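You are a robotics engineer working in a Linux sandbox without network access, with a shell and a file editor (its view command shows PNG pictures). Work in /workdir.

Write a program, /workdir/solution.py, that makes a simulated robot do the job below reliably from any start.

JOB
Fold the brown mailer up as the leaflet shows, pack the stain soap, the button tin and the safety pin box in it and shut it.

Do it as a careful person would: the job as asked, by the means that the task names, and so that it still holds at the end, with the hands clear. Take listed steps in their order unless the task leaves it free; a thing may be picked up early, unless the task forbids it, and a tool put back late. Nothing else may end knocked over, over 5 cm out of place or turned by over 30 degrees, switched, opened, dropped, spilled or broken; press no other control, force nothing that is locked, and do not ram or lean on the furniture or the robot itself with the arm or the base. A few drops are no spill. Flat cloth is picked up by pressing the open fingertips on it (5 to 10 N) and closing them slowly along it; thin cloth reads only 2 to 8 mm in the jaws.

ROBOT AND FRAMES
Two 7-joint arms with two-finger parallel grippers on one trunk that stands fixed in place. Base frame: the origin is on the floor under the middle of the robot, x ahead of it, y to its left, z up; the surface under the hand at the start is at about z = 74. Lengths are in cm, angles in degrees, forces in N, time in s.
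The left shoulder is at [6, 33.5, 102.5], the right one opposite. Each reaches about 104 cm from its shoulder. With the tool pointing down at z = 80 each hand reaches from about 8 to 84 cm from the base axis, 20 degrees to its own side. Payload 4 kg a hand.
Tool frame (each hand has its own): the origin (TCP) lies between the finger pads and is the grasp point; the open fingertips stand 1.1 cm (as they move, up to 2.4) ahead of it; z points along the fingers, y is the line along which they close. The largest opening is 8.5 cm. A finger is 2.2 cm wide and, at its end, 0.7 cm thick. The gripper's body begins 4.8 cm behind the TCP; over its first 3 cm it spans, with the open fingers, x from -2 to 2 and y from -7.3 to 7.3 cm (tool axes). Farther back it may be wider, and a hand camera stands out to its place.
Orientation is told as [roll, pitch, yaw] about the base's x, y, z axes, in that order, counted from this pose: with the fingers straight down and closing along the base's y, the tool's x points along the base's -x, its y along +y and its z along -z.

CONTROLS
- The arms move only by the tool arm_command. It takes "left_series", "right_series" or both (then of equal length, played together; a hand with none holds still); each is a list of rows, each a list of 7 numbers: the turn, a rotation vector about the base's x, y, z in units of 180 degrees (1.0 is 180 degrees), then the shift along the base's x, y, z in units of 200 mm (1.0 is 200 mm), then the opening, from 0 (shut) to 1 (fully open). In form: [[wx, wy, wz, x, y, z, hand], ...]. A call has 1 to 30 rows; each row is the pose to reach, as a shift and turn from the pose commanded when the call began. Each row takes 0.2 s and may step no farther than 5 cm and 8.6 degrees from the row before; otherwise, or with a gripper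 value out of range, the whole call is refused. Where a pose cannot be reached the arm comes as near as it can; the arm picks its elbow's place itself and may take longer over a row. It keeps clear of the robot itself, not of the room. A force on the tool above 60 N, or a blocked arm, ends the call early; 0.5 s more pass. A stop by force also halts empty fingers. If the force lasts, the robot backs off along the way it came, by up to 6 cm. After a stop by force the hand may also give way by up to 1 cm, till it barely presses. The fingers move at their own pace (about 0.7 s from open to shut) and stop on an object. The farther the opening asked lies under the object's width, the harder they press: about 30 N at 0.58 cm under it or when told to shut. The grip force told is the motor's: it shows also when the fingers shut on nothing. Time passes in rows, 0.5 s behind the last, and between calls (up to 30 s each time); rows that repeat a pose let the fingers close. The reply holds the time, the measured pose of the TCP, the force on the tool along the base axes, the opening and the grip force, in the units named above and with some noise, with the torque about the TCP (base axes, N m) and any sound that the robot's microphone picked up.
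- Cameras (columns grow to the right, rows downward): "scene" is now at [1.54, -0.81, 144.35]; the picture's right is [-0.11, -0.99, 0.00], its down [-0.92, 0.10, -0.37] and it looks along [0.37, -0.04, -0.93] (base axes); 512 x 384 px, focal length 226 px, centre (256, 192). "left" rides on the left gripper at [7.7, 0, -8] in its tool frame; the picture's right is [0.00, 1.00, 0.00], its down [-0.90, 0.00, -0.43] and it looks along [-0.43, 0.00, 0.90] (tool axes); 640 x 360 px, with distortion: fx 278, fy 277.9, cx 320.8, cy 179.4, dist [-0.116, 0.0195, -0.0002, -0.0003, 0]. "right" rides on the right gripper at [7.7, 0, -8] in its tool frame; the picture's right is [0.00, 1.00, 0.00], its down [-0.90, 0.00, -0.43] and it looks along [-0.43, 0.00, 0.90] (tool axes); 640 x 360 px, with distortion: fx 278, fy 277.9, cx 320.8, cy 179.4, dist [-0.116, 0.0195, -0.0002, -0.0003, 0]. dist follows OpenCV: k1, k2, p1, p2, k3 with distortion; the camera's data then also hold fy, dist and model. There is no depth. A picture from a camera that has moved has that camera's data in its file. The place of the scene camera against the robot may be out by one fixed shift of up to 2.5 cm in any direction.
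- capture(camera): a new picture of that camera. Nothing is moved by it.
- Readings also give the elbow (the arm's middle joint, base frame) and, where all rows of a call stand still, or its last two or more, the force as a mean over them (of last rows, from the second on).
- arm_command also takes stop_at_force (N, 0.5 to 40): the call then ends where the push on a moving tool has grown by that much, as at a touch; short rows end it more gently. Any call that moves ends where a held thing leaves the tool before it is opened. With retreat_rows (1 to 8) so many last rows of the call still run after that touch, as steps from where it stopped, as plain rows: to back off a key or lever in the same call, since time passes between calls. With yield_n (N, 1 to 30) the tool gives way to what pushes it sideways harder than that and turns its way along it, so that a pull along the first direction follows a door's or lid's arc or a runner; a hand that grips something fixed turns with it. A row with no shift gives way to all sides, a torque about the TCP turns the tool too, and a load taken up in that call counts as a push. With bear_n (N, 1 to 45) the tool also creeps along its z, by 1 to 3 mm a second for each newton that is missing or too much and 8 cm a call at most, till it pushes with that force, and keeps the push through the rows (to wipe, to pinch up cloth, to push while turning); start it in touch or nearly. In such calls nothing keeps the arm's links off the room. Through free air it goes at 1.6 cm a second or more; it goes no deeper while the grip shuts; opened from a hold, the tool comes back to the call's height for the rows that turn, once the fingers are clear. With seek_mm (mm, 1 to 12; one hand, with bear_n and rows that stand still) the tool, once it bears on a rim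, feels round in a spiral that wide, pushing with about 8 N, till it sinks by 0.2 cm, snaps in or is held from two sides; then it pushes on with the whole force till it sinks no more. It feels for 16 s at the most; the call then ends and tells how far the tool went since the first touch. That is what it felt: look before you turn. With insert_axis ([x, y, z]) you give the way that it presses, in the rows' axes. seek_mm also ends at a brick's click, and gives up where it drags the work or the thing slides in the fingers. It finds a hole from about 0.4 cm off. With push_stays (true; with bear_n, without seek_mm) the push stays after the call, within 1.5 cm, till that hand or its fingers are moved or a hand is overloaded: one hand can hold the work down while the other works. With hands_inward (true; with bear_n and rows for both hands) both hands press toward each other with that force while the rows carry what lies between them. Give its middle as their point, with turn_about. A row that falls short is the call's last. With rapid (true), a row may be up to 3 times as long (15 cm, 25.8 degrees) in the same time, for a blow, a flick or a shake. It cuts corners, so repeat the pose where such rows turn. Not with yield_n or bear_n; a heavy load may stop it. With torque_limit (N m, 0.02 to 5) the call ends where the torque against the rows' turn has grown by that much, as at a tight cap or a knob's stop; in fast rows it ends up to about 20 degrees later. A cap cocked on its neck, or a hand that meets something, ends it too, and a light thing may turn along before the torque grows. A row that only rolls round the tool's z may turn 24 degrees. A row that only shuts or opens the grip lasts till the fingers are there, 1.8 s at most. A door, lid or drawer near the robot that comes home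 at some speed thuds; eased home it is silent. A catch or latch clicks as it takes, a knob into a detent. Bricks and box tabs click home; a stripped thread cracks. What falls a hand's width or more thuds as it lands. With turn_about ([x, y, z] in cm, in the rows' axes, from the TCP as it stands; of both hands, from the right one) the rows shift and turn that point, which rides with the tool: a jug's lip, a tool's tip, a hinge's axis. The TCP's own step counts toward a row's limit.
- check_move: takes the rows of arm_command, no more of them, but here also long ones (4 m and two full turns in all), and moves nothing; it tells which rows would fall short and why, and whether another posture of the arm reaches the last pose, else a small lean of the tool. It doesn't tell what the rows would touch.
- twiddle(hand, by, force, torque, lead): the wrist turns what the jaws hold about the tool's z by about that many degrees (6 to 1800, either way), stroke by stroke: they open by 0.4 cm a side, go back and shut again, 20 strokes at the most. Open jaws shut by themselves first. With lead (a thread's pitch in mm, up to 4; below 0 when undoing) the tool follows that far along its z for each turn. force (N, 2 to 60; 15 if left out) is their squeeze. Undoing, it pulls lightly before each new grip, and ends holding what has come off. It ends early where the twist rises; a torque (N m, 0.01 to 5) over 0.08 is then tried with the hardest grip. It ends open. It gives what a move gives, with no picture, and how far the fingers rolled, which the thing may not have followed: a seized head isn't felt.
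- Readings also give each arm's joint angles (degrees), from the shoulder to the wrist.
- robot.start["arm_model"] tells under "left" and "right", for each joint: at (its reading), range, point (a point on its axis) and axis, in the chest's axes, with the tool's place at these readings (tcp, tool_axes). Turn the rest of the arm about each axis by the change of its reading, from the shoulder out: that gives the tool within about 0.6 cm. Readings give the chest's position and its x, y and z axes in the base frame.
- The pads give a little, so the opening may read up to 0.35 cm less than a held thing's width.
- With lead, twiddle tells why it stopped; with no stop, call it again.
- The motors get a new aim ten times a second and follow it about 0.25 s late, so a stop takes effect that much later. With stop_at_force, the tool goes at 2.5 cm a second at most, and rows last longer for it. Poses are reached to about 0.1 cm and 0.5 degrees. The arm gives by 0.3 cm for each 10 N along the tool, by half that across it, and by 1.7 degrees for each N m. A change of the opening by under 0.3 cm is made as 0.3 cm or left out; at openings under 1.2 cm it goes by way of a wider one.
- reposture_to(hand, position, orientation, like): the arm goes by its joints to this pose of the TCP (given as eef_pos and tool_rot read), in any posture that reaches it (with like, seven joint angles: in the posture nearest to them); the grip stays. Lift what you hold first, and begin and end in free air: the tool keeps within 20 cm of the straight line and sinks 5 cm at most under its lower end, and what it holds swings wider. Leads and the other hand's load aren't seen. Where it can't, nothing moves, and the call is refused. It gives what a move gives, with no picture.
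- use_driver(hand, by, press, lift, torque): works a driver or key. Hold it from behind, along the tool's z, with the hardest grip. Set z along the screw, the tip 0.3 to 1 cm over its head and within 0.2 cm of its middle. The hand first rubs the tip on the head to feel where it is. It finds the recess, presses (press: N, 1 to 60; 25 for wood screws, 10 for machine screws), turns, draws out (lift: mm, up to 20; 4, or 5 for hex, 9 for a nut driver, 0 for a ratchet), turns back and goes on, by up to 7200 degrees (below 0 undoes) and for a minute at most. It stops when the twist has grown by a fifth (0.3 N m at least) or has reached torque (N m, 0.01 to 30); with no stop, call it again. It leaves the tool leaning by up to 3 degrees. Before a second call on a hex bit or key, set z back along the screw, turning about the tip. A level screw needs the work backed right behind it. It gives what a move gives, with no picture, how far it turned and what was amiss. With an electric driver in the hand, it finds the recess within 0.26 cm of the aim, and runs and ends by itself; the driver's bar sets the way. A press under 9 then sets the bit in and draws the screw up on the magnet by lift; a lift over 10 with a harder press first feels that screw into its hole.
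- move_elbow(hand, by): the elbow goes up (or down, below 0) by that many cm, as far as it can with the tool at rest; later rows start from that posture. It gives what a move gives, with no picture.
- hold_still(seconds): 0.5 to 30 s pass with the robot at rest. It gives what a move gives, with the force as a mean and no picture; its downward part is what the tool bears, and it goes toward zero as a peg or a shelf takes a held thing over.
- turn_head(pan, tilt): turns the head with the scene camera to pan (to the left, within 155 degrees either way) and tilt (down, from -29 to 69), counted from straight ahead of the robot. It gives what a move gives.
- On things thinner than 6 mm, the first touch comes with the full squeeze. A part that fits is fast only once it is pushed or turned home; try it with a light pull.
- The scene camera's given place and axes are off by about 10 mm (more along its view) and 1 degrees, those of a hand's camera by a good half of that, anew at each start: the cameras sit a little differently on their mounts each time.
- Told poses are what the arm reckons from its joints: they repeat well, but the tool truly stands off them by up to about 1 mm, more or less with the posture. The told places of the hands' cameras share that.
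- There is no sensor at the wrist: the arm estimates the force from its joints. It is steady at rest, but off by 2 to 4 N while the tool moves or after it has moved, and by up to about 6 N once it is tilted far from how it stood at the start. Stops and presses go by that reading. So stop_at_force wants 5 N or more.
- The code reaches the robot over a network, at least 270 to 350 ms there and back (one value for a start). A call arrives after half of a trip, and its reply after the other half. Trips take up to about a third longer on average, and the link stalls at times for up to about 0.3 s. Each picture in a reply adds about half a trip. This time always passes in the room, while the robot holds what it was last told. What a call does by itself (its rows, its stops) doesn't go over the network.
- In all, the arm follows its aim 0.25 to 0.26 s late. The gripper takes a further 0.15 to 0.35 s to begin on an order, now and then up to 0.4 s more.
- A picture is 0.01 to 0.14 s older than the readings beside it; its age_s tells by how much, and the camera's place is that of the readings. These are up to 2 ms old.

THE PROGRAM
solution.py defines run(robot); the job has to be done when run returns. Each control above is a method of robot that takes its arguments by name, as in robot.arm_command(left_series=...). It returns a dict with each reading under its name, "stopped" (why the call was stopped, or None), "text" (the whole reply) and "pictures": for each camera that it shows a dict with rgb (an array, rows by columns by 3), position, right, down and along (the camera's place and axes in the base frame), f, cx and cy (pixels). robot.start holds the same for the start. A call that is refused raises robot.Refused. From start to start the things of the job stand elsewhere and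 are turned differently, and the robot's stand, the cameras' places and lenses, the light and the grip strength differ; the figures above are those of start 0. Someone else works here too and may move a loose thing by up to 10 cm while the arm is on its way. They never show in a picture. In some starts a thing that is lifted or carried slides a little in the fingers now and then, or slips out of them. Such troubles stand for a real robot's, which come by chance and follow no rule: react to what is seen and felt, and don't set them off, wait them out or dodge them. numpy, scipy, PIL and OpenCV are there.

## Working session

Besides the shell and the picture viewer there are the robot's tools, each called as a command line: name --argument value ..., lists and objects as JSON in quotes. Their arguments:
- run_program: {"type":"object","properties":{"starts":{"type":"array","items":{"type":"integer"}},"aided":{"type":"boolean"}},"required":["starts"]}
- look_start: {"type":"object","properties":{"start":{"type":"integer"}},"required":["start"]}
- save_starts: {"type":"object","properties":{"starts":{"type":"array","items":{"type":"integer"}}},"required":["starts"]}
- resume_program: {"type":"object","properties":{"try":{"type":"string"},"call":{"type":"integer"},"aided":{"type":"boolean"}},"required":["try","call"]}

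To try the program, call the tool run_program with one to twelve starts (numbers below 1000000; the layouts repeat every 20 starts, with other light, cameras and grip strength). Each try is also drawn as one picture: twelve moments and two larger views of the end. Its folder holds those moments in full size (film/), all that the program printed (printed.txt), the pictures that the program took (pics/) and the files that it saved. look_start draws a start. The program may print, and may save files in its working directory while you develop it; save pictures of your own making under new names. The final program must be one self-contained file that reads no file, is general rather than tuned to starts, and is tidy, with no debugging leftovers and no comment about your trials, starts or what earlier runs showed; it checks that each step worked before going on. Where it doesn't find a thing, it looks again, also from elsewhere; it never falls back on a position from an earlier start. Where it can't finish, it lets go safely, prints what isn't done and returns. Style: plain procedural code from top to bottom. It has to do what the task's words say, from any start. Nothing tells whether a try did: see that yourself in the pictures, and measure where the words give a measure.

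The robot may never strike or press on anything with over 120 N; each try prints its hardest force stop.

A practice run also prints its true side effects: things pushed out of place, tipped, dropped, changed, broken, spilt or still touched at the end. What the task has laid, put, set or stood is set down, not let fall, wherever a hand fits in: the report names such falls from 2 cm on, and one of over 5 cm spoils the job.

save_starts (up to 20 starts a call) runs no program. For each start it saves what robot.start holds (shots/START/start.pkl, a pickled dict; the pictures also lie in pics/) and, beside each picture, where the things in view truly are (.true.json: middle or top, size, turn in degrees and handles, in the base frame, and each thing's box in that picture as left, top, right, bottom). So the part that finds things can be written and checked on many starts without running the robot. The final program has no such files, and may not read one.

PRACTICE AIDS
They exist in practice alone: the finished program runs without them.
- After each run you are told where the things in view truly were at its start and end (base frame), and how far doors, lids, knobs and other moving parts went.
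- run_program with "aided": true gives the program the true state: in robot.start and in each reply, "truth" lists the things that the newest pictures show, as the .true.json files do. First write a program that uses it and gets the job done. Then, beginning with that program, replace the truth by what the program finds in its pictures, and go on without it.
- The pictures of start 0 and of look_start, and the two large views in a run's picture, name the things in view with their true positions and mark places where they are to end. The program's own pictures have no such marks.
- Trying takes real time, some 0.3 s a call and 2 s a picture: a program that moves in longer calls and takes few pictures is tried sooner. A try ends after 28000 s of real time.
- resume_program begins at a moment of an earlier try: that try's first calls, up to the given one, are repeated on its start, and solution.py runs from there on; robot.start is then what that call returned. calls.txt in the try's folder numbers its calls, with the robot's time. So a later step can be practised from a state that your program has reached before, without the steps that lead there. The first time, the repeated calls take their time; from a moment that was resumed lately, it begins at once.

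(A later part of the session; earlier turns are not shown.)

run_program --starts '[80,81,82,83,84,85,86,87,88,89]'

```text
start 80: the program ran to its end; ended at 1244 s after 462 calls; force stops 0; side effects: none; picture: runs/089_start80/film.png
truly, at the start (base frame, cm): brown mailer middle [33.7, 11.9, 74.1], turned -116.0 degrees; stain soap middle [37.2, -19.4, 75.7], turned -80.0 degrees; brown mailer inside top [34.1, 11.7, 74.3], turned -116.0 degrees; button tin middle [28.2, -20.4, 75.7], turned -84.0 degrees; safety pin box middle [45.6, -18.4, 75.7], turned -89.0 degrees; brown mailer left lid wing middle [54.0, 13.7, 74.1], turned to 0.0 degrees (shut 90.0, open 0.0); brown mailer left back ear middle [46.5, 18.5, 74.1], turned to 0.0 degrees (shut 90.0, open 0.0); brown mailer lid middle [49.4, 4.3, 74.1], turned to -0.0 degrees (shut 90.0, open 0.0); brown mailer back wall middle [41.7, 8.0, 74.1], turned to -0.0 degrees (shut 90.0, open 0.0); brown mailer left outer wall middle [39.2, 23.1, 74.1], turned to -0.0 degrees (shut 90.0, open 0.0); brown mailer left wall top middle [40.7, 26.3, 74.1], turned to 0.0 degrees (shut 90.0, open 0.0); brown mailer left inner wall middle [42.2, 29.4, 74.1], turned to 0.0 degrees (shut 90.0, open 0.0); brown mailer tuck flap middle [56.9, 0.7, 74.1], turned to -0.0 degrees (shut 90.0, open 0.0); goods board middle [37.2, -19.4, 74.4], turned -84.0 degrees; brown mailer right lid wing middle [44.9, -5.2, 74.1], turned to 0.0 degrees (shut 90.0, open 0.0); brown mailer left front ear middle [30.9, 26.0, 74.1], turned to -0.0 degrees (shut 90.0, open 0.0)
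truly, at the end (base frame, cm): brown mailer right wall top middle [39.9, 1.2, 80.5], turned to 86.8 degrees (shut 90.0, open 0.0); brown mailer left wall top middle [39.3, 19.2, 80.5], turned to 89.6 degrees (shut 90.0, open 0.0); brown mailer right outer wall middle [39.9, 0.8, 77.3], turned to 89.6 degrees (shut 90.0, open 0.0); brown mailer left outer wall middle [39.3, 19.5, 77.3], turned to 89.6 degrees (shut 90.0, open 0.0); brown mailer right lid wing middle [39.9, 1.9, 78.0], turned to 89.0 degrees (shut 90.0, open 0.0); brown mailer left lid wing middle [39.4, 18.4, 78.0], turned to 90.1 degrees (shut 90.0, open 0.0); brown mailer right inner wall middle [39.9, 1.5, 77.4], turned to 92.5 degrees (shut 90.0, open 0.0); brown mailer left inner wall middle [39.3, 18.8, 77.4], turned to 89.8 degrees (shut 90.0, open 0.0); goods board middle [37.2, -19.4, 74.4], turned -84.0 degrees; brown mailer lid middle [39.6, 10.2, 80.3], turned to 90.5 degrees (shut 90.0, open 0.0); brown mailer back wall middle [45.2, 10.3, 77.3], turned to 91.0 degrees (shut 90.0, open 0.0); brown mailer front wall middle [33.9, 10.0, 77.3], turned to 89.3 degrees (shut 90.0, open 0.0); mailer leaflet middle [62.3, 53.5, 88.3], turned -90.0 degrees; orange t-shirt middle [37.1, 67.6, 77.7], its own corners (two of the hem, then the upper outer ends) [[37.5, 59.7, 74.6], [36.7, 66.9, 74.6], [46.9, 72.5, 74.6], [29.4, 62.1, 74.6]], the middle of its top edge [39.4, 76.0, 75.0], 20% lying open; dryer basket middle [38.0, 67.3, 78.5], turned 0.0 degrees
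truly, parts that move: brown mailer left lid wing turns from 90 (shut) to 0 (open) degrees: 0 at the start, 0 to 152.4 on the way, 90.1 at the end; brown mailer left back ear turns from 90 (shut) to 0 (open) degrees: 0 at the start, -3 to 146.1 on the way, 89.5 at the end; brown mailer lid turns from 90 (shut) to 0 (open) degrees: -0 at the start, -37.3 to 90.6 on the way, 90.5 at the end; brown mailer back wall turns from 90 (shut) to 0 (open) degrees: -0 at the start, -0 to 136.1 on the way, 91 at the end; brown mailer left outer wall turns from 90 (shut) to 0 (open) degrees: -0 at the start, -0.1 to 90.4 on the way, 89.6 at the end; brown mailer left wall top turns from 90 (shut) to 0 (open) degrees: 0 at the start, 0 to 99.4 on the way, 89.6 at the end; brown mailer left inner wall turns from 90 (shut) to 0 (open) degrees: 0 at the start, -0.1 to 106.7 on the way, 89.8 at the end; brown mailer tuck flap turns from 90 (shut) to 0 (open) degrees: -0 at the start, -0 to 141.8 on the way, 89.1 at the end

start 81: the program ran to its end; ended at 1271 s after 450 calls; force stops 0; side effects: none; picture: runs/089_start81/film.png
truly, at the start (base frame, cm): brown mailer middle [36.4, 20.8, 74.1], turned -105.0 degrees; stain soap middle [42.1, -16.6, 75.7], turned -78.0 degrees; brown mailer inside top [36.8, 20.7, 74.3], turned -105.0 degrees; button tin middle [33.2, -17.9, 75.7], turned -82.0 degrees; safety pin box middle [50.6, -15.5, 75.7], turned -87.0 degrees; brown mailer left back ear middle [47.8, 29.6, 74.1], turned to 0.0 degrees (shut 90.0, open 0.0); brown mailer left lid wing middle [56.0, 26.3, 74.1], turned to 0.0 degrees (shut 90.0, open 0.0); goods board middle [42.1, -16.6, 74.4], turned -82.0 degrees; brown mailer left outer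 wall middle [39.7, 32.8, 74.1], turned to -0.0 degrees (shut 90.0, open 0.0); brown mailer left wall top middle [40.6, 36.2, 74.1], turned to 0.0 degrees (shut 90.0, open 0.0); brown mailer left inner wall middle [41.5, 39.5, 74.1], turned to 0.0 degrees (shut 90.0, open 0.0); brown mailer back wall middle [44.9, 18.5, 74.1], turned to -0.0 degrees (shut 90.0, open 0.0); brown mailer lid middle [53.2, 16.2, 74.1], turned to -0.0 degrees (shut 90.0, open 0.0); brown mailer tuck flap middle [61.2, 14.0, 74.1], turned to -0.0 degrees (shut 90.0, open 0.0); brown mailer left front ear middle [31.1, 34.1, 74.1], turned to -0.0 degrees (shut 90.0, open 0.0); brown mailer right lid wing middle [50.5, 6.0, 74.1], turned to 0.0 degrees (shut 90.0, open 0.0)
truly, at the end (base frame, cm): brown mailer right wall top middle [43.0, 0.8, 80.5], turned to 86.4 degrees (shut 90.0, open 0.0); brown mailer left wall top middle [43.0, 18.9, 80.5], turned to 90.1 degrees (shut 90.0, open 0.0); goods board middle [42.1, -16.6, 74.4], turned -82.0 degrees; brown mailer right outer wall middle [43.0, 0.5, 77.3], turned to 89.6 degrees (shut 90.0, open 0.0); brown mailer right lid wing middle [43.0, 1.6, 78.0], turned to 89.0 degrees (shut 90.0, open 0.0); brown mailer left outer wall middle [43.0, 19.2, 77.3], turned to 89.6 degrees (shut 90.0, open 0.0); brown mailer left lid wing middle [43.1, 18.0, 78.0], turned to 90.5 degrees (shut 90.0, open 0.0); brown mailer right inner wall middle [43.0, 1.2, 77.4], turned to 92.9 degrees (shut 90.0, open 0.0); brown mailer left inner wall middle [43.0, 18.5, 77.4], turned to 89.2 degrees (shut 90.0, open 0.0); brown mailer lid middle [43.0, 9.9, 80.3], turned to 90.5 degrees (shut 90.0, open 0.0); brown mailer tuck flap middle [37.6, 9.9, 77.3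], turned to 89.1 degrees (shut 90.0, open 0.0); brown mailer back wall middle [48.6, 9.8, 77.3], turned to 91.0 degrees (shut 90.0, open 0.0); brown mailer front wall middle [37.3, 9.9, 77.3], turned to 89.4 degrees (shut 90.0, open 0.0); mailer leaflet middle [67.5, 59.0, 88.3], turned -90.0 degrees; orange t-shirt middle [42.1, 72.6, 77.7], its own corners (two of the hem, then the upper outer ends) [[42.6, 64.7, 74.6], [41.7, 71.9, 74.6], [51.9, 77.5, 74.6], [34.4, 67.1, 74.6]], the middle of its top edge [44.4, 81.0, 75.0], 20% lying open; dryer basket middle [43.0, 72.3, 78.5], turned 0.0 degrees
truly, parts that move: brown mailer left back ear turns from 90 (shut) to 0 (open) degrees: 0 at the start, -2.8 to 145 on the way, 89.5 at the end; brown mailer left lid wing turns from 90 (shut) to 0 (open) degrees: 0 at the start, 0 to 152.3 on the way, 90.5 at the end; brown mailer left outer wall turns from 90 (shut) to 0 (open) degrees: -0 at the start, -0.1 to 90.4 on the way, 89.6 at the end; brown mailer left wall top turns from 90 (shut) to 0 (open) degrees: 0 at the start, 0 to 99.3 on the way, 90.1 at the end; brown mailer left inner wall turns from 90 (shut) to 0 (open) degrees: 0 at the start, 0 to 108.1 on the way, 89.2 at the end; brown mailer back wall turns from 90 (shut) to 0 (open) degrees: -0 at the start, -0 to 136 on the way, 91 at the end; brown mailer lid turns from 90 (shut) to 0 (open) degrees: -0 at the start, -37 to 90.6 on the way, 90.5 at the end; brown mailer tuck flap turns from 90 (shut) to 0 (open) degrees: -0 at the start, -0 to 140.8 on the way, 89.1 at the end

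start 82: the program ran to its end; ended at 1284 s after 460 calls; force stops 0; side effects: none; picture: runs/089_start82/film.png
truly, at the start (base frame, cm): brown mailer middle [46.0, 11.9, 74.1], turned -116.0 degrees; stain soap middle [47.5, -25.9, 75.7], turned -120.0 degrees; brown mailer inside top [46.4, 11.8, 74.3], turned -116.0 degrees; button tin middle [40.1, -20.8, 75.7], turned -124.0 degrees; safety pin box middle [54.6, -30.7, 75.7], turned -129.0 degrees; goods board middle [47.5, -25.9, 74.4], turned -124.0 degrees; brown mailer back wall middle [53.9, 8.0, 74.1], turned to -0.0 degrees (shut 90.0, open 0.0); brown mailer front wall middle [38.2, 15.8, 74.1], turned to 0.0 degrees (shut 90.0, open 0.0); brown mailer right outer wall middle [40.5, 0.7, 74.1], turned to -0.0 degrees (shut 90.0, open 0.0); brown mailer right back ear middle [48.7, -2.2, 74.1], turned to 0.0 degrees (shut 90.0, open 0.0); brown mailer right front ear middle [33.2, 5.5, 74.1], turned to -0.0 degrees (shut 90.0, open 0.0); brown mailer right wall top middle [38.9, -2.4, 74.1], turned to 0.0 degrees (shut 90.0, open 0.0); brown mailer left outer wall middle [51.6, 23.1, 74.1], turned to -0.0 degrees (shut 90.0, open 0.0); brown mailer left back ear middle [58.9, 18.4, 74.1], turned to 0.0 degrees (shut 90.0, open 0.0); brown mailer right inner wall middle [37.4, -5.5, 74.1], turned to 0.0 degrees (shut 90.0, open 0.0); brown mailer left front ear middle [43.3, 26.1, 74.1], turned to -0.0 degrees (shut 90.0, open 0.0)
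truly, at the end (base frame, cm): brown mailer right wall top middle [42.6, 0.8, 80.5], turned to 87.3 degrees (shut 90.0, open 0.0); brown mailer left wall top middle [42.9, 18.9, 80.5], turned to 89.5 degrees (shut 90.0, open 0.0); brown mailer right outer wall middle [42.6, 0.5, 77.3], turned to 89.6 degrees (shut 90.0, open 0.0); brown mailer left outer wall middle [42.9, 19.2, 77.3], turned to 89.6 degrees (shut 90.0, open 0.0); brown mailer right lid wing middle [42.7, 1.6, 78.0], turned to 89.0 degrees (shut 90.0, open 0.0); brown mailer left lid wing middle [43.0, 18.1, 78.0], turned to 89.0 degrees (shut 90.0, open 0.0); brown mailer right inner wall middle [42.6, 1.2, 77.4], turned to 92.1 degrees (shut 90.0, open 0.0); brown mailer left inner wall middle [42.9, 18.5, 77.4], turned to 89.9 degrees (shut 90.0, open 0.0); goods board middle [47.5, -25.9, 74.4], turned -124.0 degrees; brown mailer lid middle [42.8, 9.8, 80.3], turned to 90.7 degrees (shut 90.0, open 0.0); brown mailer back wall middle [48.4, 9.7, 77.3], turned to 91.0 degrees (shut 90.0, open 0.0); brown mailer tuck flap middle [37.4, 9.9, 77.3], turned to 88.9 degrees (shut 90.0, open 0.0); brown mailer front wall middle [37.1, 9.9, 77.3], turned to 89.3 degrees (shut 90.0, open 0.0); mailer leaflet middle [67.5, 49.0, 88.3], turned -90.0 degrees; orange t-shirt middle [42.1, 62.6, 77.7], its own corners (two of the hem, then the upper outer ends) [[42.5, 54.7, 74.6], [41.7, 61.9, 74.6], [51.9, 67.5, 74.6], [34.4, 57.1, 74.6]], the middle of its top edge [44.4, 71.0, 75.0], 20% lying open; dryer basket middle [43.0, 62.3, 78.5], turned 0.0 degrees
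truly, parts that move: brown mailer back wall turns from 90 (shut) to 0 (open) degrees: -0 at the start, -0 to 136.5 on the way, 91 at the end; brown mailer front wall turns from 90 (shut) to 0 (open) degrees: 0 at the start, 0 to 137.1 on the way, 89.3 at the end; brown mailer right outer wall turns from 90 (shut) to 0 (open) degrees: -0 at the start, -0.1 to 90.4 on the way, 89.6 at the end; brown mailer right back ear turns from 90 (shut) to 0 (open) degrees: 0 at the start, -3.7 to 146.6 on the way, 89.5 at the end; brown mailer right front ear turns from 90 (shut) to 0 (open) degrees: -0 at the start, -4.7 to 146.8 on the way, 89.5 at the end; brown mailer right wall top turns from 90 (shut) to 0 (open) degrees: 0 at the start, 0 to 98.7 on the way, 87.3 at the end; brown mailer left outer wall turns from 90 (shut) to 0 (open) degrees: -0 at the start, -0.1 to 90.4 on the way, 89.6 at the end; brown mailer left back ear turns from 90 (shut) to 0 (open) degrees: 0 at the start, -3.7 to 146.1 on the way, 89.5 at the end

start 83: the program ran to its end; ended at 1231 s after 447 calls; force stops 0; side effects: none; picture: runs/089_start83/film.png
truly, at the start (base frame, cm): brown mailer middle [34.6, 15.7, 74.1], turned -92.0 degrees; stain soap middle [51.9, -18.0, 75.7], turned 92.0 degrees; brown mailer inside top [35.0, 15.7, 74.3], turned -92.0 degrees; button tin middle [60.9, -18.4, 75.7], turned 88.0 degrees; safety pin box middle [43.4, -17.7, 75.7], turned 83.0 degrees; brown mailer lid middle [52.0, 15.1, 74.1], turned to -0.0 degrees (shut 90.0, open 0.0); brown mailer tuck flap middle [60.3, 14.8, 74.1], turned to -0.0 degrees (shut 90.0, open 0.0); brown mailer back wall middle [43.4, 15.4, 74.1], turned to -0.0 degrees (shut 90.0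, open 0.0); brown mailer left lid wing middle [52.4, 25.6, 74.1], turned to 0.0 degrees (shut 90.0, open 0.0); brown mailer right lid wing middle [51.7, 4.6, 74.1], turned to 0.0 degrees (shut 90.0, open 0.0); brown mailer left back ear middle [43.6, 26.9, 74.1], turned to 0.0 degrees (shut 90.0, open 0.0); brown mailer right back ear middle [42.8, 3.9, 74.1], turned to 0.0 degrees (shut 90.0, open 0.0); goods board middle [51.9, -18.0, 74.4], turned 88.0 degrees; brown mailer left outer wall middle [35.0, 28.2, 74.1], turned to -0.0 degrees (shut 90.0, open 0.0); brown mailer right outer wall middle [34.2, 3.2, 74.1], turned to -0.0 degrees (shut 90.0, open 0.0); brown mailer left wall top middle [35.1, 31.7, 74.1], turned to 0.0 degrees (shut 90.0, open 0.0)
truly, at the end (base frame, cm): brown mailer left wall top middle [42.6, 18.7, 80.5], turned to 89.1 degrees (shut 90.0, open 0.0); brown mailer right wall top middle [43.2, 0.7, 80.5], turned to 85.7 degrees (shut 90.0, open 0.0); brown mailer left outer wall middle [42.6, 19.0, 77.3], turned to 89.6 degrees (shut 90.0, open 0.0); brown mailer right outer wall middle [43.2, 0.3, 77.3], turned to 89.6 degrees (shut 90.0, open 0.0); brown mailer right lid wing middle [43.2, 1.4, 78.0], turned to 89.0 degrees (shut 90.0, open 0.0); brown mailer left lid wing middle [42.7, 17.8, 78.0], turned to 91.4 degrees (shut 90.0, open 0.0); brown mailer right inner wall middle [43.2, 1.0, 77.4], turned to 93.6 degrees (shut 90.0, open 0.0); brown mailer left inner wall middle [42.6, 18.3, 77.4], turned to 90.3 degrees (shut 90.0, open 0.0); goods board middle [51.9, -18.0, 74.4], turned 88.0 degrees; brown mailer lid middle [42.9, 9.7, 80.3], turned to 90.5 degrees (shut 90.0, open 0.0); brown mailer tuck flap middle [37.5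, 9.5, 77.3], turned to 89.1 degrees (shut 90.0, open 0.0); brown mailer back wall middle [48.5, 9.8, 77.3], turned to 91.2 degrees (shut 90.0, open 0.0); brown mailer front wall middle [37.2, 9.5, 77.3], turned to 89.2 degrees (shut 90.0, open 0.0); mailer leaflet middle [67.5, 54.0, 88.3], turned -90.0 degrees; orange t-shirt middle [42.1, 67.6, 77.7], its own corners (two of the hem, then the upper outer ends) [[42.5, 59.7, 74.6], [41.7, 66.9, 74.6], [51.9, 72.5, 74.6], [34.4, 62.1, 74.6]], the middle of its top edge [44.4, 76.0, 75.0], 20% lying open; dryer basket middle [43.0, 67.3, 78.5], turned 0.0 degrees
truly, parts that move: brown mailer lid turns from 90 (shut) to 0 (open) degrees: -0 at the start, -35.4 to 90.6 on the way, 90.5 at the end; brown mailer tuck flap turns from 90 (shut) to 0 (open) degrees: -0 at the start, -0 to 141.4 on the way, 89.1 at the end; brown mailer back wall turns from 90 (shut) to 0 (open) degrees: -0 at the start, -0 to 134.3 on the way, 91.2 at the end; brown mailer left lid wing turns from 90 (shut) to 0 (open) degrees: 0 at the start, 0 to 154 on the way, 91.4 at the end; brown mailer right lid wing turns from 90 (shut) to 0 (open) degrees: 0 at the start, -31.3 to 145.9 on the way, 89 at the end; brown mailer left back ear turns from 90 (shut) to 0 (open) degrees: 0 at the start, -0.3 to 145.2 on the way, 89.5 at the end; brown mailer right back ear turns from 90 (shut) to 0 (open) degrees: 0 at the start, -0.3 to 144.3 on the way, 89.5 at the end; brown mailer left outer wall turns from 90 (shut) to 0 (open) degrees: -0 at the start, -0.1 to 90.4 on the way, 89.6 at the end

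start 84: the program ran to its end; ended at 1262 s after 461 calls; force stops 0; side effects: none; picture: runs/089_start84/film.png
truly, at the start (base frame, cm): brown mailer middle [40.2, 17.8, 74.1], turned -91.0 degrees; stain soap middle [49.2, -18.9, 75.7], turned -93.0 degrees; brown mailer inside top [40.6, 17.8, 74.3], turned -91.0 degrees; button tin middle [40.3, -17.9, 75.7], turned -97.0 degrees; safety pin box middle [57.6, -19.9, 75.7], turned -102.0 degrees; brown mailer back wall middle [49.0, 17.6, 74.1], turned to -0.0 degrees (shut 90.0, open 0.0); brown mailer lid middle [57.6, 17.4, 74.1], turned to -0.0 degrees (shut 90.0, open 0.0); brown mailer right back ear middle [48.6, 6.1, 74.1], turned to 0.0 degrees (shut 90.0, open 0.0); brown mailer left back ear middle [49.1, 29.1, 74.1], turned to 0.0 degrees (shut 90.0, open 0.0); brown mailer right lid wing middle [57.4, 6.9, 74.1], turned to 0.0 degrees (shut 90.0, open 0.0); brown mailer left lid wing middle [57.9, 27.9, 74.1], turned to 0.0 degrees (shut 90.0, open 0.0); brown mailer tuck flap middle [65.9, 17.2, 74.1], turned to -0.0 degrees (shut 90.0, open 0.0); brown mailer right outer wall middle [39.9, 5.3, 74.1], turned to -0.0 degrees (shut 90.0, open 0.0); brown mailer left outer wall middle [40.5, 30.3, 74.1], turned to -0.0 degrees (shut 90.0, open 0.0); brown mailer right wall top middle [39.8, 1.9, 74.1], turned to 0.0 degrees (shut 90.0, open 0.0); brown mailer left wall top middle [40.6, 33.8, 74.1], turned to 0.0 degrees (shut 90.0, open 0.0)
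truly, at the end (base frame, cm): brown mailer right wall top middle [39.5, 1.0, 80.5], turned to 84.6 degrees (shut 90.0, open 0.0); brown mailer left wall top middle [39.6, 19.0, 80.5], turned to 89.0 degrees (shut 90.0, open 0.0); brown mailer right outer wall middle [39.5, 0.6, 77.3], turned to 89.6 degrees (shut 90.0, open 0.0); brown mailer left outer wall middle [39.6, 19.4, 77.3], turned to 89.6 degrees (shut 90.0, open 0.0); brown mailer right lid wing middle [39.5, 1.8, 77.9], turned to 89.0 degrees (shut 90.0, open 0.0); brown mailer left lid wing middle [39.6, 18.2, 77.9], turned to 90.0 degrees (shut 90.0, open 0.0); brown mailer right inner wall middle [39.5, 1.4, 77.4], turned to 94.7 degrees (shut 90.0, open 0.0); brown mailer left inner wall middle [39.6, 18.6, 77.4], turned to 90.3 degrees (shut 90.0, open 0.0); goods board middle [49.2, -18.9, 74.4], turned -97.0 degrees; brown mailer lid middle [39.5, 10.0, 80.3], turned to 90.7 degrees (shut 90.0, open 0.0); brown mailer tuck flap middle [34.1, 10.0, 77.3], turned to 88.9 degrees (shut 90.0, open 0.0); brown mailer back wall middle [45.1, 10.0, 77.3], turned to 91.2 degrees (shut 90.0, open 0.0); brown mailer front wall middle [33.8, 10.0, 77.3], turned to 89.2 degrees (shut 90.0, open 0.0); mailer leaflet middle [62.5, 54.0, 88.3], turned -90.0 degrees; orange t-shirt middle [37.1, 67.6, 77.7], its own corners (two of the hem, then the upper outer ends) [[37.5, 59.7, 74.6], [36.7, 66.9, 74.6], [46.9, 72.5, 74.6], [29.4, 62.1, 74.6]], the middle of its top edge [39.4, 76.0, 75.0], 20% lying open; dryer basket middle [38.0, 67.3, 78.5], turned 0.0 degrees
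truly, parts that move: brown mailer back wall turns from 90 (shut) to 0 (open) degrees: -0 at the start, -0 to 136.7 on the way, 91.2 at the end; brown mailer lid turns from 90 (shut) to 0 (open) degrees: -0 at the start, -38.1 to 90.8 on the way, 90.7 at the end; brown mailer right back ear turns from 90 (shut) to 0 (open) degrees: 0 at the start, -4 to 144.5 on the way, 89.5 at the end; brown mailer left back ear turns from 90 (shut) to 0 (open) degrees: 0 at the start, -4 to 147.4 on the way, 89.5 at the end; brown mailer right lid wing turns from 90 (shut) to 0 (open) degrees: 0 at the start, -31.1 to 145.1 on the way, 89 at the end; brown mailer left lid wing turns from 90 (shut) to 0 (open) degrees: 0 at the start, 0 to 151.7 on the way, 90 at the end; brown mailer tuck flap turns from 90 (shut) to 0 (open) degrees: -0 at the start, -0 to 141.9 on the way, 88.9 at the end; brown mailer right outer wall turns from 90 (shut) to 0 (open) degrees: -0 at the start, -0.1 to 90.4 on the way, 89.6 at the end

start 85: the program ran to its end; ended at 1265 s after 452 calls; force stops 0; side effects: none; picture: runs/089_start85/film.png
truly, at the start (base frame, cm): brown mailer middle [37.0, 12.6, 74.1], turned -113.0 degrees; stain soap middle [47.7, -18.2, 75.7], turned -99.0 degrees; brown mailer inside top [37.4, 12.4, 74.3], turned -113.0 degrees; button tin middle [38.9, -16.3, 75.7], turned -103.0 degrees; safety pin box middle [56.0, -20.1, 75.7], turned -108.0 degrees; brown mailer left lid wing middle [57.2, 15.5, 74.1], turned to 0.0 degrees (shut 90.0, open 0.0); brown mailer lid middle [53.1, 5.8, 74.1], turned to -0.0 degrees (shut 90.0, open 0.0); brown mailer left back ear middle [49.5, 19.8, 74.1], turned to 0.0 degrees (shut 90.0, open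 0.0); brown mailer back wall middle [45.2, 9.1, 74.1], turned to -0.0 degrees (shut 90.0, open 0.0); goods board middle [47.7, -18.2, 74.4], turned -103.0 degrees; brown mailer tuck flap middle [60.8, 2.6, 74.1], turned to -0.0 degrees (shut 90.0, open 0.0); brown mailer left outer wall middle [41.9, 24.1, 74.1], turned to -0.0 degrees (shut 90.0, open 0.0); brown mailer right lid wing middle [49.1, -3.9, 74.1], turned to 0.0 degrees (shut 90.0, open 0.0); brown mailer left wall top middle [43.2, 27.3, 74.1], turned to 0.0 degrees (shut 90.0, open 0.0); brown mailer right back ear middle [40.6, -1.4, 74.1], turned to 0.0 degrees (shut 90.0, open 0.0); brown mailer left inner wall middle [44.6, 30.5, 74.1], turned to 0.0 degrees (shut 90.0, open 0.0)
truly, at the end (base frame, cm): brown mailer right wall top middle [42.8, 1.1, 80.5], turned to 85.2 degrees (shut 90.0, open 0.0); brown mailer left wall top middle [42.5, 19.2, 80.5], turned to 87.6 degrees (shut 90.0, open 0.0); brown mailer right outer wall middle [42.8, 0.8, 77.3], turned to 89.6 degrees (shut 90.0, open 0.0); brown mailer left outer wall middle [42.5, 19.5, 77.3], turned to 89.6 degrees (shut 90.0, open 0.0); brown mailer right lid wing middle [42.9, 1.9, 77.9], turned to 89.1 degrees (shut 90.0, open 0.0); brown mailer right inner wall middle [42.8, 1.5, 77.4], turned to 94.2 degrees (shut 90.0, open 0.0); goods board middle [47.7, -18.2, 74.4], turned -103.0 degrees; brown mailer left lid wing middle [42.6, 18.3, 77.9], turned to 92.1 degrees (shut 90.0, open 0.0); brown mailer left inner wall middle [42.5, 18.8, 77.4], turned to 91.8 degrees (shut 90.0, open 0.0); brown mailer lid middle [42.7, 10.2, 80.2], turned to 91.1 degrees (shut 90.0, open 0.0); brown mailer back wall middle [48.2, 10.3,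 77.3], turned to 91.2 degrees (shut 90.0, open 0.0); brown mailer front wall middle [37.0, 10.0, 77.3], turned to 89.2 degrees (shut 90.0, open 0.0); mailer leaflet middle [67.5, 55.3, 88.3], turned -90.0 degrees; orange t-shirt middle [42.1, 67.6, 77.7], its own corners (two of the hem, then the upper outer ends) [[42.5, 59.7, 74.6], [41.7, 66.9, 74.6], [51.9, 72.5, 74.6], [34.4, 62.1, 74.6]], the middle of its top edge [44.4, 76.0, 75.0], 20% lying open; dryer basket middle [43.0, 67.3, 78.5], turned 0.0 degrees
truly, parts that move: brown mailer left lid wing turns from 90 (shut) to 0 (open) degrees: 0 at the start, 0 to 155 on the way, 92.1 at the end; brown mailer lid turns from 90 (shut) to 0 (open) degrees: -0 at the start, -37.2 to 91.2 on the way, 91.1 at the end; brown mailer left back ear turns from 90 (shut) to 0 (open) degrees: 0 at the start, -2.5 to 146.4 on the way, 89.5 at the end; brown mailer back wall turns from 90 (shut) to 0 (open) degrees: -0 at the start, -0 to 135.8 on the way, 91.2 at the end; brown mailer tuck flap turns from 90 (shut) to 0 (open) degrees: -0 at the start, -0 to 141.3 on the way, 88.5 at the end; brown mailer left outer wall turns from 90 (shut) to 0 (open) degrees: -0 at the start, -0.1 to 90.4 on the way, 89.6 at the end; brown mailer right lid wing turns from 90 (shut) to 0 (open) degrees: 0 at the start, -29.7 to 147.5 on the way, 89.1 at the end; brown mailer left wall top turns from 90 (shut) to 0 (open) degrees: 0 at the start, 0 to 99.5 on the way, 87.6 at the end

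start 86: the program ran to its end; ended at 1297 s after 475 calls; force stops 0; side effects: none; picture: runs/089_start86/film.png
truly, at the start (base frame, cm): brown mailer middle [44.3, 23.7, 74.2], turned -120.0 degrees; stain soap middle [42.0, -6.6, 75.8], turned 100.0 degrees; brown mailer inside top [44.6, 23.5, 74.3], turned -120.0 degrees; button tin middle [50.9, -5.6, 75.8], turned 96.0 degrees; safety pin box middle [33.5, -7.5, 75.8], turned 91.0 degrees; brown mailer left inner wall middle [54.0, 40.5, 74.2], turned to 0.0 degrees (shut 90.0, open 0.0); brown mailer left wall top middle [52.3, 37.5, 74.2], turned to 0.0 degrees (shut 90.0, open 0.0); brown mailer left outer wall middle [50.5, 34.5, 74.2], turned to -0.0 degrees (shut 90.0, open 0.0); goods board middle [42.0, -6.6, 74.5], turned 96.0 degrees; brown mailer left front ear middle [42.5, 38.0, 74.2], turned to -0.0 degrees (shut 90.0, open 0.0); brown mailer left back ear middle [57.5, 29.3, 74.2], turned to -0.0 degrees (shut 90.0, open 0.0); brown mailer right inner wall middle [34.5, 6.9, 74.2], turned to 0.0 degrees (shut 90.0, open 0.0); mailer leaflet middle [67.5, 64.0, 88.3], turned -90.0 degrees; brown mailer right wall top middle [36.3, 9.8, 74.2], turned to 0.0 degrees (shut 90.0, open 0.0); brown mailer right back ear middle [46.0, 9.4, 74.2], turned to -0.0 degrees (shut 90.0, open 0.0); brown mailer right outer wall middle [38.0, 12.9, 74.2], turned to 0.0 degrees (shut 90.0, open 0.0)
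truly, at the end (base frame, cm): brown mailer right wall top middle [43.3, 7.6, 80.5], turned to 86.2 degrees (shut 90.0, open 0.0); brown mailer left wall top middle [42.8, 25.6, 80.5], turned to 88.9 degrees (shut 90.0, open 0.0); goods board middle [41.7, -6.1, 74.4], turned 98.0 degrees; brown mailer right outer wall middle [43.3, 7.3, 77.3], turned to 89.6 degrees (shut 90.0, open 0.0); brown mailer left outer wall middle [42.8, 26.0, 77.3], turned to 89.6 degrees (shut 90.0, open 0.0); brown mailer right lid wing middle [43.3, 8.4, 78.0], turned to 89.0 degrees (shut 90.0, open 0.0); brown mailer left lid wing middle [42.9, 24.8, 78.0], turned to 90.8 degrees (shut 90.0, open 0.0); brown mailer right inner wall middle [43.2, 8.0, 77.4], turned to 93.1 degrees (shut 90.0, open 0.0); brown mailer left inner wall middle [42.8, 25.3, 77.4], turned to 90.4 degrees (shut 90.0, open 0.0); brown mailer lid middle [43.0, 16.6, 80.3], turned to 90.3 degrees (shut 90.0, open 0.0); brown mailer back wall middle [48.6, 16.8, 77.3], turned to 91.2 degrees (shut 90.0, open 0.0); brown mailer tuck flap middle [37.6, 16.5, 77.3], turned to 89.3 degrees (shut 90.0, open 0.0); brown mailer front wall middle [37.3, 16.5, 77.3], turned to 89.2 degrees (shut 90.0, open 0.0); mailer leaflet middle [67.5, 64.0, 88.3], turned -90.0 degrees; orange t-shirt middle [42.1, 77.6, 77.7], its own corners (two of the hem, then the upper outer ends) [[42.5, 69.7, 74.6], [41.7, 76.9, 74.6], [51.9, 82.5, 74.6], [34.4, 72.1, 74.6]], the middle of its top edge [44.4, 86.0, 75.0], 20% lying open; dryer basket middle [43.0, 77.3, 78.5], turned 0.0 degrees
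truly, parts that move: brown mailer left inner wall turns from 90 (shut) to 0 (open) degrees: 0 at the start, -0.1 to 109.5 on the way, 90.4 at the end; brown mailer left wall top turns from 90 (shut) to 0 (open) degrees: 0 at the start, 0 to 99.4 on the way, 88.9 at the end; brown mailer left outer wall turns from 90 (shut) to 0 (open) degrees: -0 at the start, -0.1 to 90.4 on the way, 89.6 at the end; brown mailer left front ear turns from 90 (shut) to 0 (open) degrees: -0 at the start, -3 to 146.4 on the way, 89.5 at the end; brown mailer left back ear turns from 90 (shut) to 0 (open) degrees: -0 at the start, -1.6 to 146.6 on the way, 89.5 at the end; brown mailer right inner wall turns from 90 (shut) to 0 (open) degrees: 0 at the start, 0 to 109 on the way, 93.1 at the end; brown mailer right wall top turns from 90 (shut) to 0 (open) degrees: 0 at the start, 0 to 99.2 on the way, 86.2 at the end; brown mailer right back ear turns from 90 (shut) to 0 (open) degrees: -0 at the start, -1.6 to 147 on the way, 89.5 at the end

start 87: the program ran to its end; ended at 1267 s after 446 calls; force stops 0; side effects: none; picture: runs/089_start87/film.png
truly, at the start (base frame, cm): brown mailer middle [38.9, 4.3, 74.1], turned -113.0 degrees; stain soap middle [40.6, -32.3, 75.7], turned 13.0 degrees; brown mailer inside top [39.2, 4.1, 74.3], turned -113.0 degrees; button tin middle [42.0, -41.2, 75.7], turned 9.0 degrees; safety pin box middle [39.3, -23.9, 75.7], turned 4.0 degrees; brown mailer front wall middle [30.8, 7.6, 74.1], turned to 0.0 degrees (shut 90.0, open 0.0); brown mailer back wall middle [47.0, 0.9, 74.1], turned to -0.0 degrees (shut 90.0, open 0.0); brown mailer right outer wall middle [34.1, -7.3, 74.1], turned to -0.0 degrees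 (shut 90.0, open 0.0); goods board middle [40.6, -32.3, 74.4], turned 9.0 degrees; brown mailer right front ear middle [26.4, -3.0, 74.1], turned to -0.0 degrees (shut 90.0, open 0.0); brown mailer right back ear middle [42.4, -9.7, 74.1], turned to 0.0 degrees (shut 90.0, open 0.0); brown mailer right wall top middle [32.7, -10.5, 74.1], turned to 0.0 degrees (shut 90.0, open 0.0); brown mailer left outer wall middle [43.6, 15.8, 74.1], turned to -0.0 degrees (shut 90.0, open 0.0); brown mailer right inner wall middle [31.4, -13.7, 74.1], turned to 0.0 degrees (shut 90.0, open 0.0); brown mailer left front ear middle [35.3, 18.2, 74.1], turned to -0.0 degrees (shut 90.0, open 0.0); brown mailer left back ear middle [51.3, 11.6, 74.1], turned to 0.0 degrees (shut 90.0, open 0.0)
truly, at the end (base frame, cm): brown mailer right wall top middle [43.0, 1.1, 80.5], turned to 89.2 degrees (shut 90.0, open 0.0); brown mailer left wall top middle [44.9, 19.0, 80.5], turned to 89.1 degrees (shut 90.0, open 0.0); brown mailer right outer wall middle [43.0, 0.7, 77.3], turned to 89.6 degrees (shut 90.0, open 0.0); brown mailer right lid wing middle [43.2, 1.8, 77.9], turned to 89.0 degrees (shut 90.0, open 0.0); brown mailer left outer wall middle [44.9, 19.3, 77.3], turned to 89.6 degrees (shut 90.0, open 0.0); brown mailer left lid wing middle [44.9, 18.2, 77.9], turned to 89.0 degrees (shut 90.0, open 0.0); brown mailer left inner wall middle [44.8, 18.6, 77.4], turned to 90.3 degrees (shut 90.0, open 0.0); mailer leaflet middle [67.5, 44.0, 88.3], turned -90.0 degrees; brown mailer lid middle [44.0, 10.0, 80.2], turned to 91.1 degrees (shut 90.0, open 0.0); brown mailer back wall middle [49.5, 9.5, 77.3], turned to 91.2 degrees (shut 90.0, open 0.0); brown mailer tuck flap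 middle [38.6, 10.6, 77.2], turned to 88.5 degrees (shut 90.0, open 0.0); brown mailer front wall middle [38.3, 10.6, 77.3], turned to 89.2 degrees (shut 90.0, open 0.0); goods board middle [40.6, -32.3, 74.4], turned 9.0 degrees; orange t-shirt middle [42.1, 57.6, 77.7], its own corners (two of the hem, then the upper outer ends) [[42.5, 49.7, 74.6], [41.7, 56.9, 74.6], [51.9, 62.5, 74.6], [34.4, 52.1, 74.6]], the middle of its top edge [44.4, 66.0, 75.0], 20% lying open; dryer basket middle [43.0, 57.3, 78.5], turned 0.0 degrees
truly, parts that move: brown mailer front wall turns from 90 (shut) to 0 (open) degrees: 0 at the start, 0 to 138.1 on the way, 89.2 at the end; brown mailer back wall turns from 90 (shut) to 0 (open) degrees: -0 at the start, -0 to 132.3 on the way, 91.2 at the end; brown mailer right outer wall turns from 90 (shut) to 0 (open) degrees: -0 at the start, -0.1 to 90.4 on the way, 89.6 at the end; brown mailer right front ear turns from 90 (shut) to 0 (open) degrees: -0 at the start, -6.7 to 146.2 on the way, 89.5 at the end; brown mailer right back ear turns from 90 (shut) to 0 (open) degrees: 0 at the start, 0 to 146.6 on the way, 89.5 at the end; brown mailer right wall top turns from 90 (shut) to 0 (open) degrees: 0 at the start, 0 to 99.2 on the way, 89.2 at the end; brown mailer left outer wall turns from 90 (shut) to 0 (open) degrees: -0 at the start, -0.1 to 90.4 on the way, 89.6 at the end; brown mailer right inner wall turns from 90 (shut) to 0 (open) degrees: 0 at the start, 0 to 99.1 on the way, 90.2 at the end

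start 88: the program ran to its end; ended at 1254 s after 461 calls; force stops 0; side effects: none; picture: runs/089_start88/film.png
truly, at the start (base frame, cm): brown mailer middle [34.5, 20.9, 74.1], turned -91.0 degrees; stain soap middle [46.8, -16.3, 75.7], turned 23.0 degrees; brown mailer inside top [34.9, 20.8, 74.3], turned -91.0 degrees; button tin middle [49.7, -24.8, 75.7], turned 19.0 degrees; safety pin box middle [44.0, -8.2, 75.7], turned 14.0 degrees; goods board middle [46.8, -16.3, 74.4], turned 19.0 degrees; brown mailer left lid wing middle [52.1, 31.1, 74.1], turned to 0.0 degrees (shut 90.0, open 0.0); brown mailer left back ear middle [43.3, 32.2, 74.1], turned to 0.0 degrees (shut 90.0, open 0.0); brown mailer back wall middle [43.3, 20.7, 74.1], turned to -0.0 degrees (shut 90.0, open 0.0); brown mailer lid middle [51.9, 20.6, 74.1], turned to -0.0 degrees (shut 90.0, open 0.0); brown mailer left outer wall middle [34.7, 33.4, 74.1], turned to -0.0 degrees (shut 90.0, open 0.0); brown mailer tuck flap middle [60.2, 20.4, 74.1], turned to -0.0 degrees (shut 90.0, open 0.0); brown mailer left wall top middle [34.7, 36.8, 74.1], turned to 0.0 degrees (shut 90.0, open 0.0); brown mailer right lid wing middle [51.8, 10.0, 74.1], turned to 0.0 degrees (shut 90.0, open 0.0); brown mailer left inner wall middle [34.8, 40.3, 74.1], turned to 0.0 degrees (shut 90.0, open 0.0); brown mailer right back ear middle [42.9, 9.2, 74.1], turned to 0.0 degrees (shut 90.0, open 0.0)
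truly, at the end (base frame, cm): brown mailer left wall top middle [42.8, 22.4, 80.5], turned to 89.7 degrees (shut 90.0, open 0.0); brown mailer right wall top middle [43.0, 4.4, 80.5], turned to 84.4 degrees (shut 90.0, open 0.0); brown mailer left outer wall middle [42.8, 22.7, 77.3], turned to 89.6 degrees (shut 90.0, open 0.0); brown mailer right outer wall middle [43.0, 4.0, 77.3], turned to 89.6 degrees (shut 90.0, open 0.0); brown mailer left lid wing middle [42.9, 21.5, 78.0], turned to 91.2 degrees (shut 90.0, open 0.0); brown mailer right lid wing middle [43.1, 5.1, 78.0], turned to 89.0 degrees (shut 90.0, open 0.0); brown mailer left inner wall middle [42.8, 22.0, 77.4], turned to 89.7 degrees (shut 90.0, open 0.0); brown mailer right inner wall middle [43.0, 4.7, 77.4], turned to 94.9 degrees (shut 90.0, open 0.0); goods board middle [46.8, -16.3, 74.4], turned 19.0 degrees; brown mailer lid middle [42.9, 13.4, 80.3], turned to 90.2 degrees (shut 90.0, open 0.0); brown mailer tuck flap middle [37.5, 13.3, 77.4], turned to 89.5 degrees (shut 90.0, open 0.0); brown mailer back wall middle [48.5, 13.4, 77.3], turned to 91.2 degrees (shut 90.0, open 0.0); brown mailer front wall middle [37.2, 13.3, 77.3], turned to 89.2 degrees (shut 90.0, open 0.0); mailer leaflet middle [67.5, 59.0, 88.3], turned -90.0 degrees; orange t-shirt middle [42.1, 72.6, 77.7], its own corners (two of the hem, then the upper outer ends) [[42.6, 64.7, 74.6], [41.7, 71.9, 74.6], [51.9, 77.5, 74.6], [34.4, 67.1, 74.6]], the middle of its top edge [44.4, 81.0, 75.0], 20% lying open; dryer basket middle [43.0, 72.3, 78.5], turned 0.0 degrees
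truly, parts that move: brown mailer left lid wing turns from 90 (shut) to 0 (open) degrees: 0 at the start, 0 to 153.6 on the way, 91.2 at the end; brown mailer left back ear turns from 90 (shut) to 0 (open) degrees: 0 at the start, -2.4 to 145 on the way, 89.5 at the end; brown mailer back wall turns from 90 (shut) to 0 (open) degrees: -0 at the start, -0 to 135.7 on the way, 91.2 at the end; brown mailer lid turns from 90 (shut) to 0 (open) degrees: -0 at the start, -36.7 to 90.2 on the way, 90.2 at the end; brown mailer left outer wall turns from 90 (shut) to 0 (open) degrees: -0 at the start, -0.1 to 90.4 on the way, 89.6 at the end; brown mailer tuck flap turns from 90 (shut) to 0 (open) degrees: -0 at the start, -0 to 141.9 on the way, 89.5 at the end; brown mailer left wall top turns from 90 (shut) to 0 (open) degrees: 0 at the start, 0 to 99.4 on the way, 89.7 at the end; brown mailer right lid wing turns from 90 (shut) to 0 (open) degrees: 0 at the start, -30.3 to 147.3 on the way, 89 at the end

start 89: the program ran to its end; ended at 1318 s after 489 calls; force stops 0; side effects: none; picture: runs/089_start89/film.png
truly, at the start (base frame, cm): brown mailer middle [39.8, 9.0, 74.1], turned -106.0 degrees; stain soap middle [47.1, -29.6, 75.7], turned -117.0 degrees; brown mailer inside top [40.2, 8.8, 74.3], turned -106.0 degrees; button tin middle [39.3, -25.0, 75.7], turned -121.0 degrees; safety pin box middle [54.4, -33.9, 75.7], turned -126.0 degrees; brown mailer left back ear middle [51.3, 17.6, 74.1], turned to 0.0 degrees (shut 90.0, open 0.0); brown mailer left lid wing middle [59.5, 14.2, 74.1], turned to 0.0 degrees (shut 90.0, open 0.0); brown mailer back wall middle [48.3, 6.5, 74.1], turned to -0.0 degrees (shut 90.0,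 open 0.0); brown mailer lid middle [56.6, 4.1, 74.1], turned to -0.0 degrees (shut 90.0, open 0.0); brown mailer left outer wall middle [43.2, 21.0, 74.1], turned to -0.0 degrees (shut 90.0, open 0.0); brown mailer left wall top middle [44.2, 24.3, 74.1], turned to 0.0 degrees (shut 90.0, open 0.0); brown mailer left inner wall middle [45.2, 27.6, 74.1], turned to 0.0 degrees (shut 90.0, open 0.0); brown mailer tuck flap middle [64.5, 1.9, 74.1], turned to -0.0 degrees (shut 90.0, open 0.0); brown mailer right lid wing middle [53.7, -6.0, 74.1], turned to 0.0 degrees (shut 90.0, open 0.0); brown mailer right back ear middle [44.9, -4.5, 74.1], turned to 0.0 degrees (shut 90.0, open 0.0); brown mailer left front ear middle [34.6, 22.4, 74.1], turned to -0.0 degrees (shut 90.0, open 0.0)
truly, at the end (base frame, cm): brown mailer left wall top middle [42.7, 17.4, 80.5], turned to 88.4 degrees (shut 90.0, open 0.0); brown mailer right wall top middle [43.6, -0.6, 80.5], turned to 85.1 degrees (shut 90.0, open 0.0); brown mailer left outer wall middle [42.6, 17.8, 77.3], turned to 89.6 degrees (shut 90.0, open 0.0); brown mailer right outer wall middle [43.6, -0.9, 77.3], turned to 89.6 degrees (shut 90.0, open 0.0); brown mailer left lid wing middle [42.8, 16.6, 77.9], turned to 90.7 degrees (shut 90.0, open 0.0); brown mailer right lid wing middle [43.7, 0.2, 77.9], turned to 89.1 degrees (shut 90.0, open 0.0); brown mailer left inner wall middle [42.7, 17.1, 77.4], turned to 91.0 degrees (shut 90.0, open 0.0); brown mailer right inner wall middle [43.6, -0.2, 77.4], turned to 94.2 degrees (shut 90.0, open 0.0); goods board middle [47.1, -29.6, 74.4], turned -121.0 degrees; brown mailer lid middle [43.2, 8.4, 80.2], turned to 91.1 degrees (shut 90.0, open 0.0); brown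 mailer tuck flap middle [37.8, 8.1, 77.2], turned to 88.5 degrees (shut 90.0, open 0.0); brown mailer back wall middle [48.7, 8.7, 77.3], turned to 91.2 degrees (shut 90.0, open 0.0); brown mailer front wall middle [37.5, 8.1, 77.3], turned to 89.2 degrees (shut 90.0, open 0.0); mailer leaflet middle [67.5, 44.0, 88.3], turned -90.0 degrees; orange t-shirt middle [42.1, 57.6, 77.7], its own corners (two of the hem, then the upper outer ends) [[42.5, 49.7, 74.6], [41.7, 56.9, 74.6], [51.9, 62.5, 74.6], [34.4, 52.1, 74.6]], the middle of its top edge [44.4, 66.0, 75.0], 20% lying open; dryer basket middle [43.0, 57.3, 78.5], turned 0.0 degrees
truly, parts that move: brown mailer left back ear turns from 90 (shut) to 0 (open) degrees: 0 at the start, -2.9 to 145.5 on the way, 89.5 at the end; brown mailer left lid wing turns from 90 (shut) to 0 (open) degrees: 0 at the start, 0 to 152.7 on the way, 90.7 at the end; brown mailer back wall turns from 90 (shut) to 0 (open) degrees: -0 at the start, -0 to 136 on the way, 91.2 at the end; brown mailer lid turns from 90 (shut) to 0 (open) degrees: -0 at the start, -37.5 to 91.2 on the way, 91.1 at the end; brown mailer left outer wall turns from 90 (shut) to 0 (open) degrees: -0 at the start, -0.1 to 90.4 on the way, 89.6 at the end; brown mailer left wall top turns from 90 (shut) to 0 (open) degrees: 0 at the start, 0 to 99.5 on the way, 88.4 at the end; brown mailer left inner wall turns from 90 (shut) to 0 (open) degrees: 0 at the start, 0 to 108.5 on the way, 91 at the end; brown mailer tuck flap turns from 90 (shut) to 0 (open) degrees: -0 at the start, -0 to 141.8 on the way, 88.5 at the end
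packing the safety pin box: stopped in row 9 (right hand): the held thing left the tool; the commanded pose is now the measured one
packing the safety pin box: stopped in row 17 (right hand): the held thing left the tool; the commanded pose is now the measured one
```

```bash
cd /workdir; ls runs | tail -15; ls runs/089_start80 runs/089_start80/pics | tail -40; cat mont.py; cmp sol.py solution.py && echo same; wc -l solution.py
```

```text
088_start68
088_start71
088_start72
088_start78
088_start79
089_start80
089_start81
089_start82
089_start83
089_start84
089_start85
089_start86
089_start87
089_start88
089_start89
436_right.json
436_right.png
437_left.json
437_left.png
442_right.json
442_right.png
444_right.json
444_right.png
446_right.json
446_right.png
448_right.json
448_right.png
450_right.json
450_right.png
458_left.json
458_left.png
464_right.json
464_right.png
465_left.json
465_left.png
470_right.json
470_right.png
471_left.json
471_left.png
476_right.json
476_right.png
478_right.json
478_right.png
480_right.json
480_right.png
487_left.json
487_left.png
494_right.json
494_right.png
495_left.json
495_left.png
518_left.json
518_left.png
519_right.json
519_right.png
import sys,cv2,glob,numpy as np
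run=sorted(glob.glob('runs/*'))[-1] if sys.argv[1]=='-' else glob.glob(f'runs/{sys.argv[1]}*')[0]
fs=[]
for a in sys.argv[2:] or ['pics/*.png']:
    fs+=[f for f in sorted(glob.glob(f'{run}/{a}')) if '/pics/000_' not in f]
ims=[]
for f in fs:
    a=cv2.imread(f)
    if 'left' in f or 'right' in f: a=a[::-1,::-1]
    s=min(640/a.shape[1],400/a.shape[0]) if len(fs)<=9 else min(480/a.shape[1],300/a.shape[0])
    a=cv2.resize(a,None,fx=s,fy=s,interpolation=cv2.INTER_AREA); cv2.putText(a,f.split('/')[-1][:-4],(4,16),0,.55,(0,0,255),2); ims.append(a)
H=max(a.shape[0] for a in ims); Wd=max(a.shape[1] for a in ims); n=(2 if len(ims)<=4 else 3) if len(ims)<=9 else 4; n=min(n,len(ims))
o=np.zeros((H*((len(ims)+n-1)//n),Wd*n,3),np.uint8)
for i,a in enumerate(ims): o[i//n*H:i//n*H+a.shape[0],i%n*Wd:i%n*Wd+a.shape[1]]=a
cv2.imwrite('v/m.png',o); print(run,len(ims))
same
1622 solution.py
```

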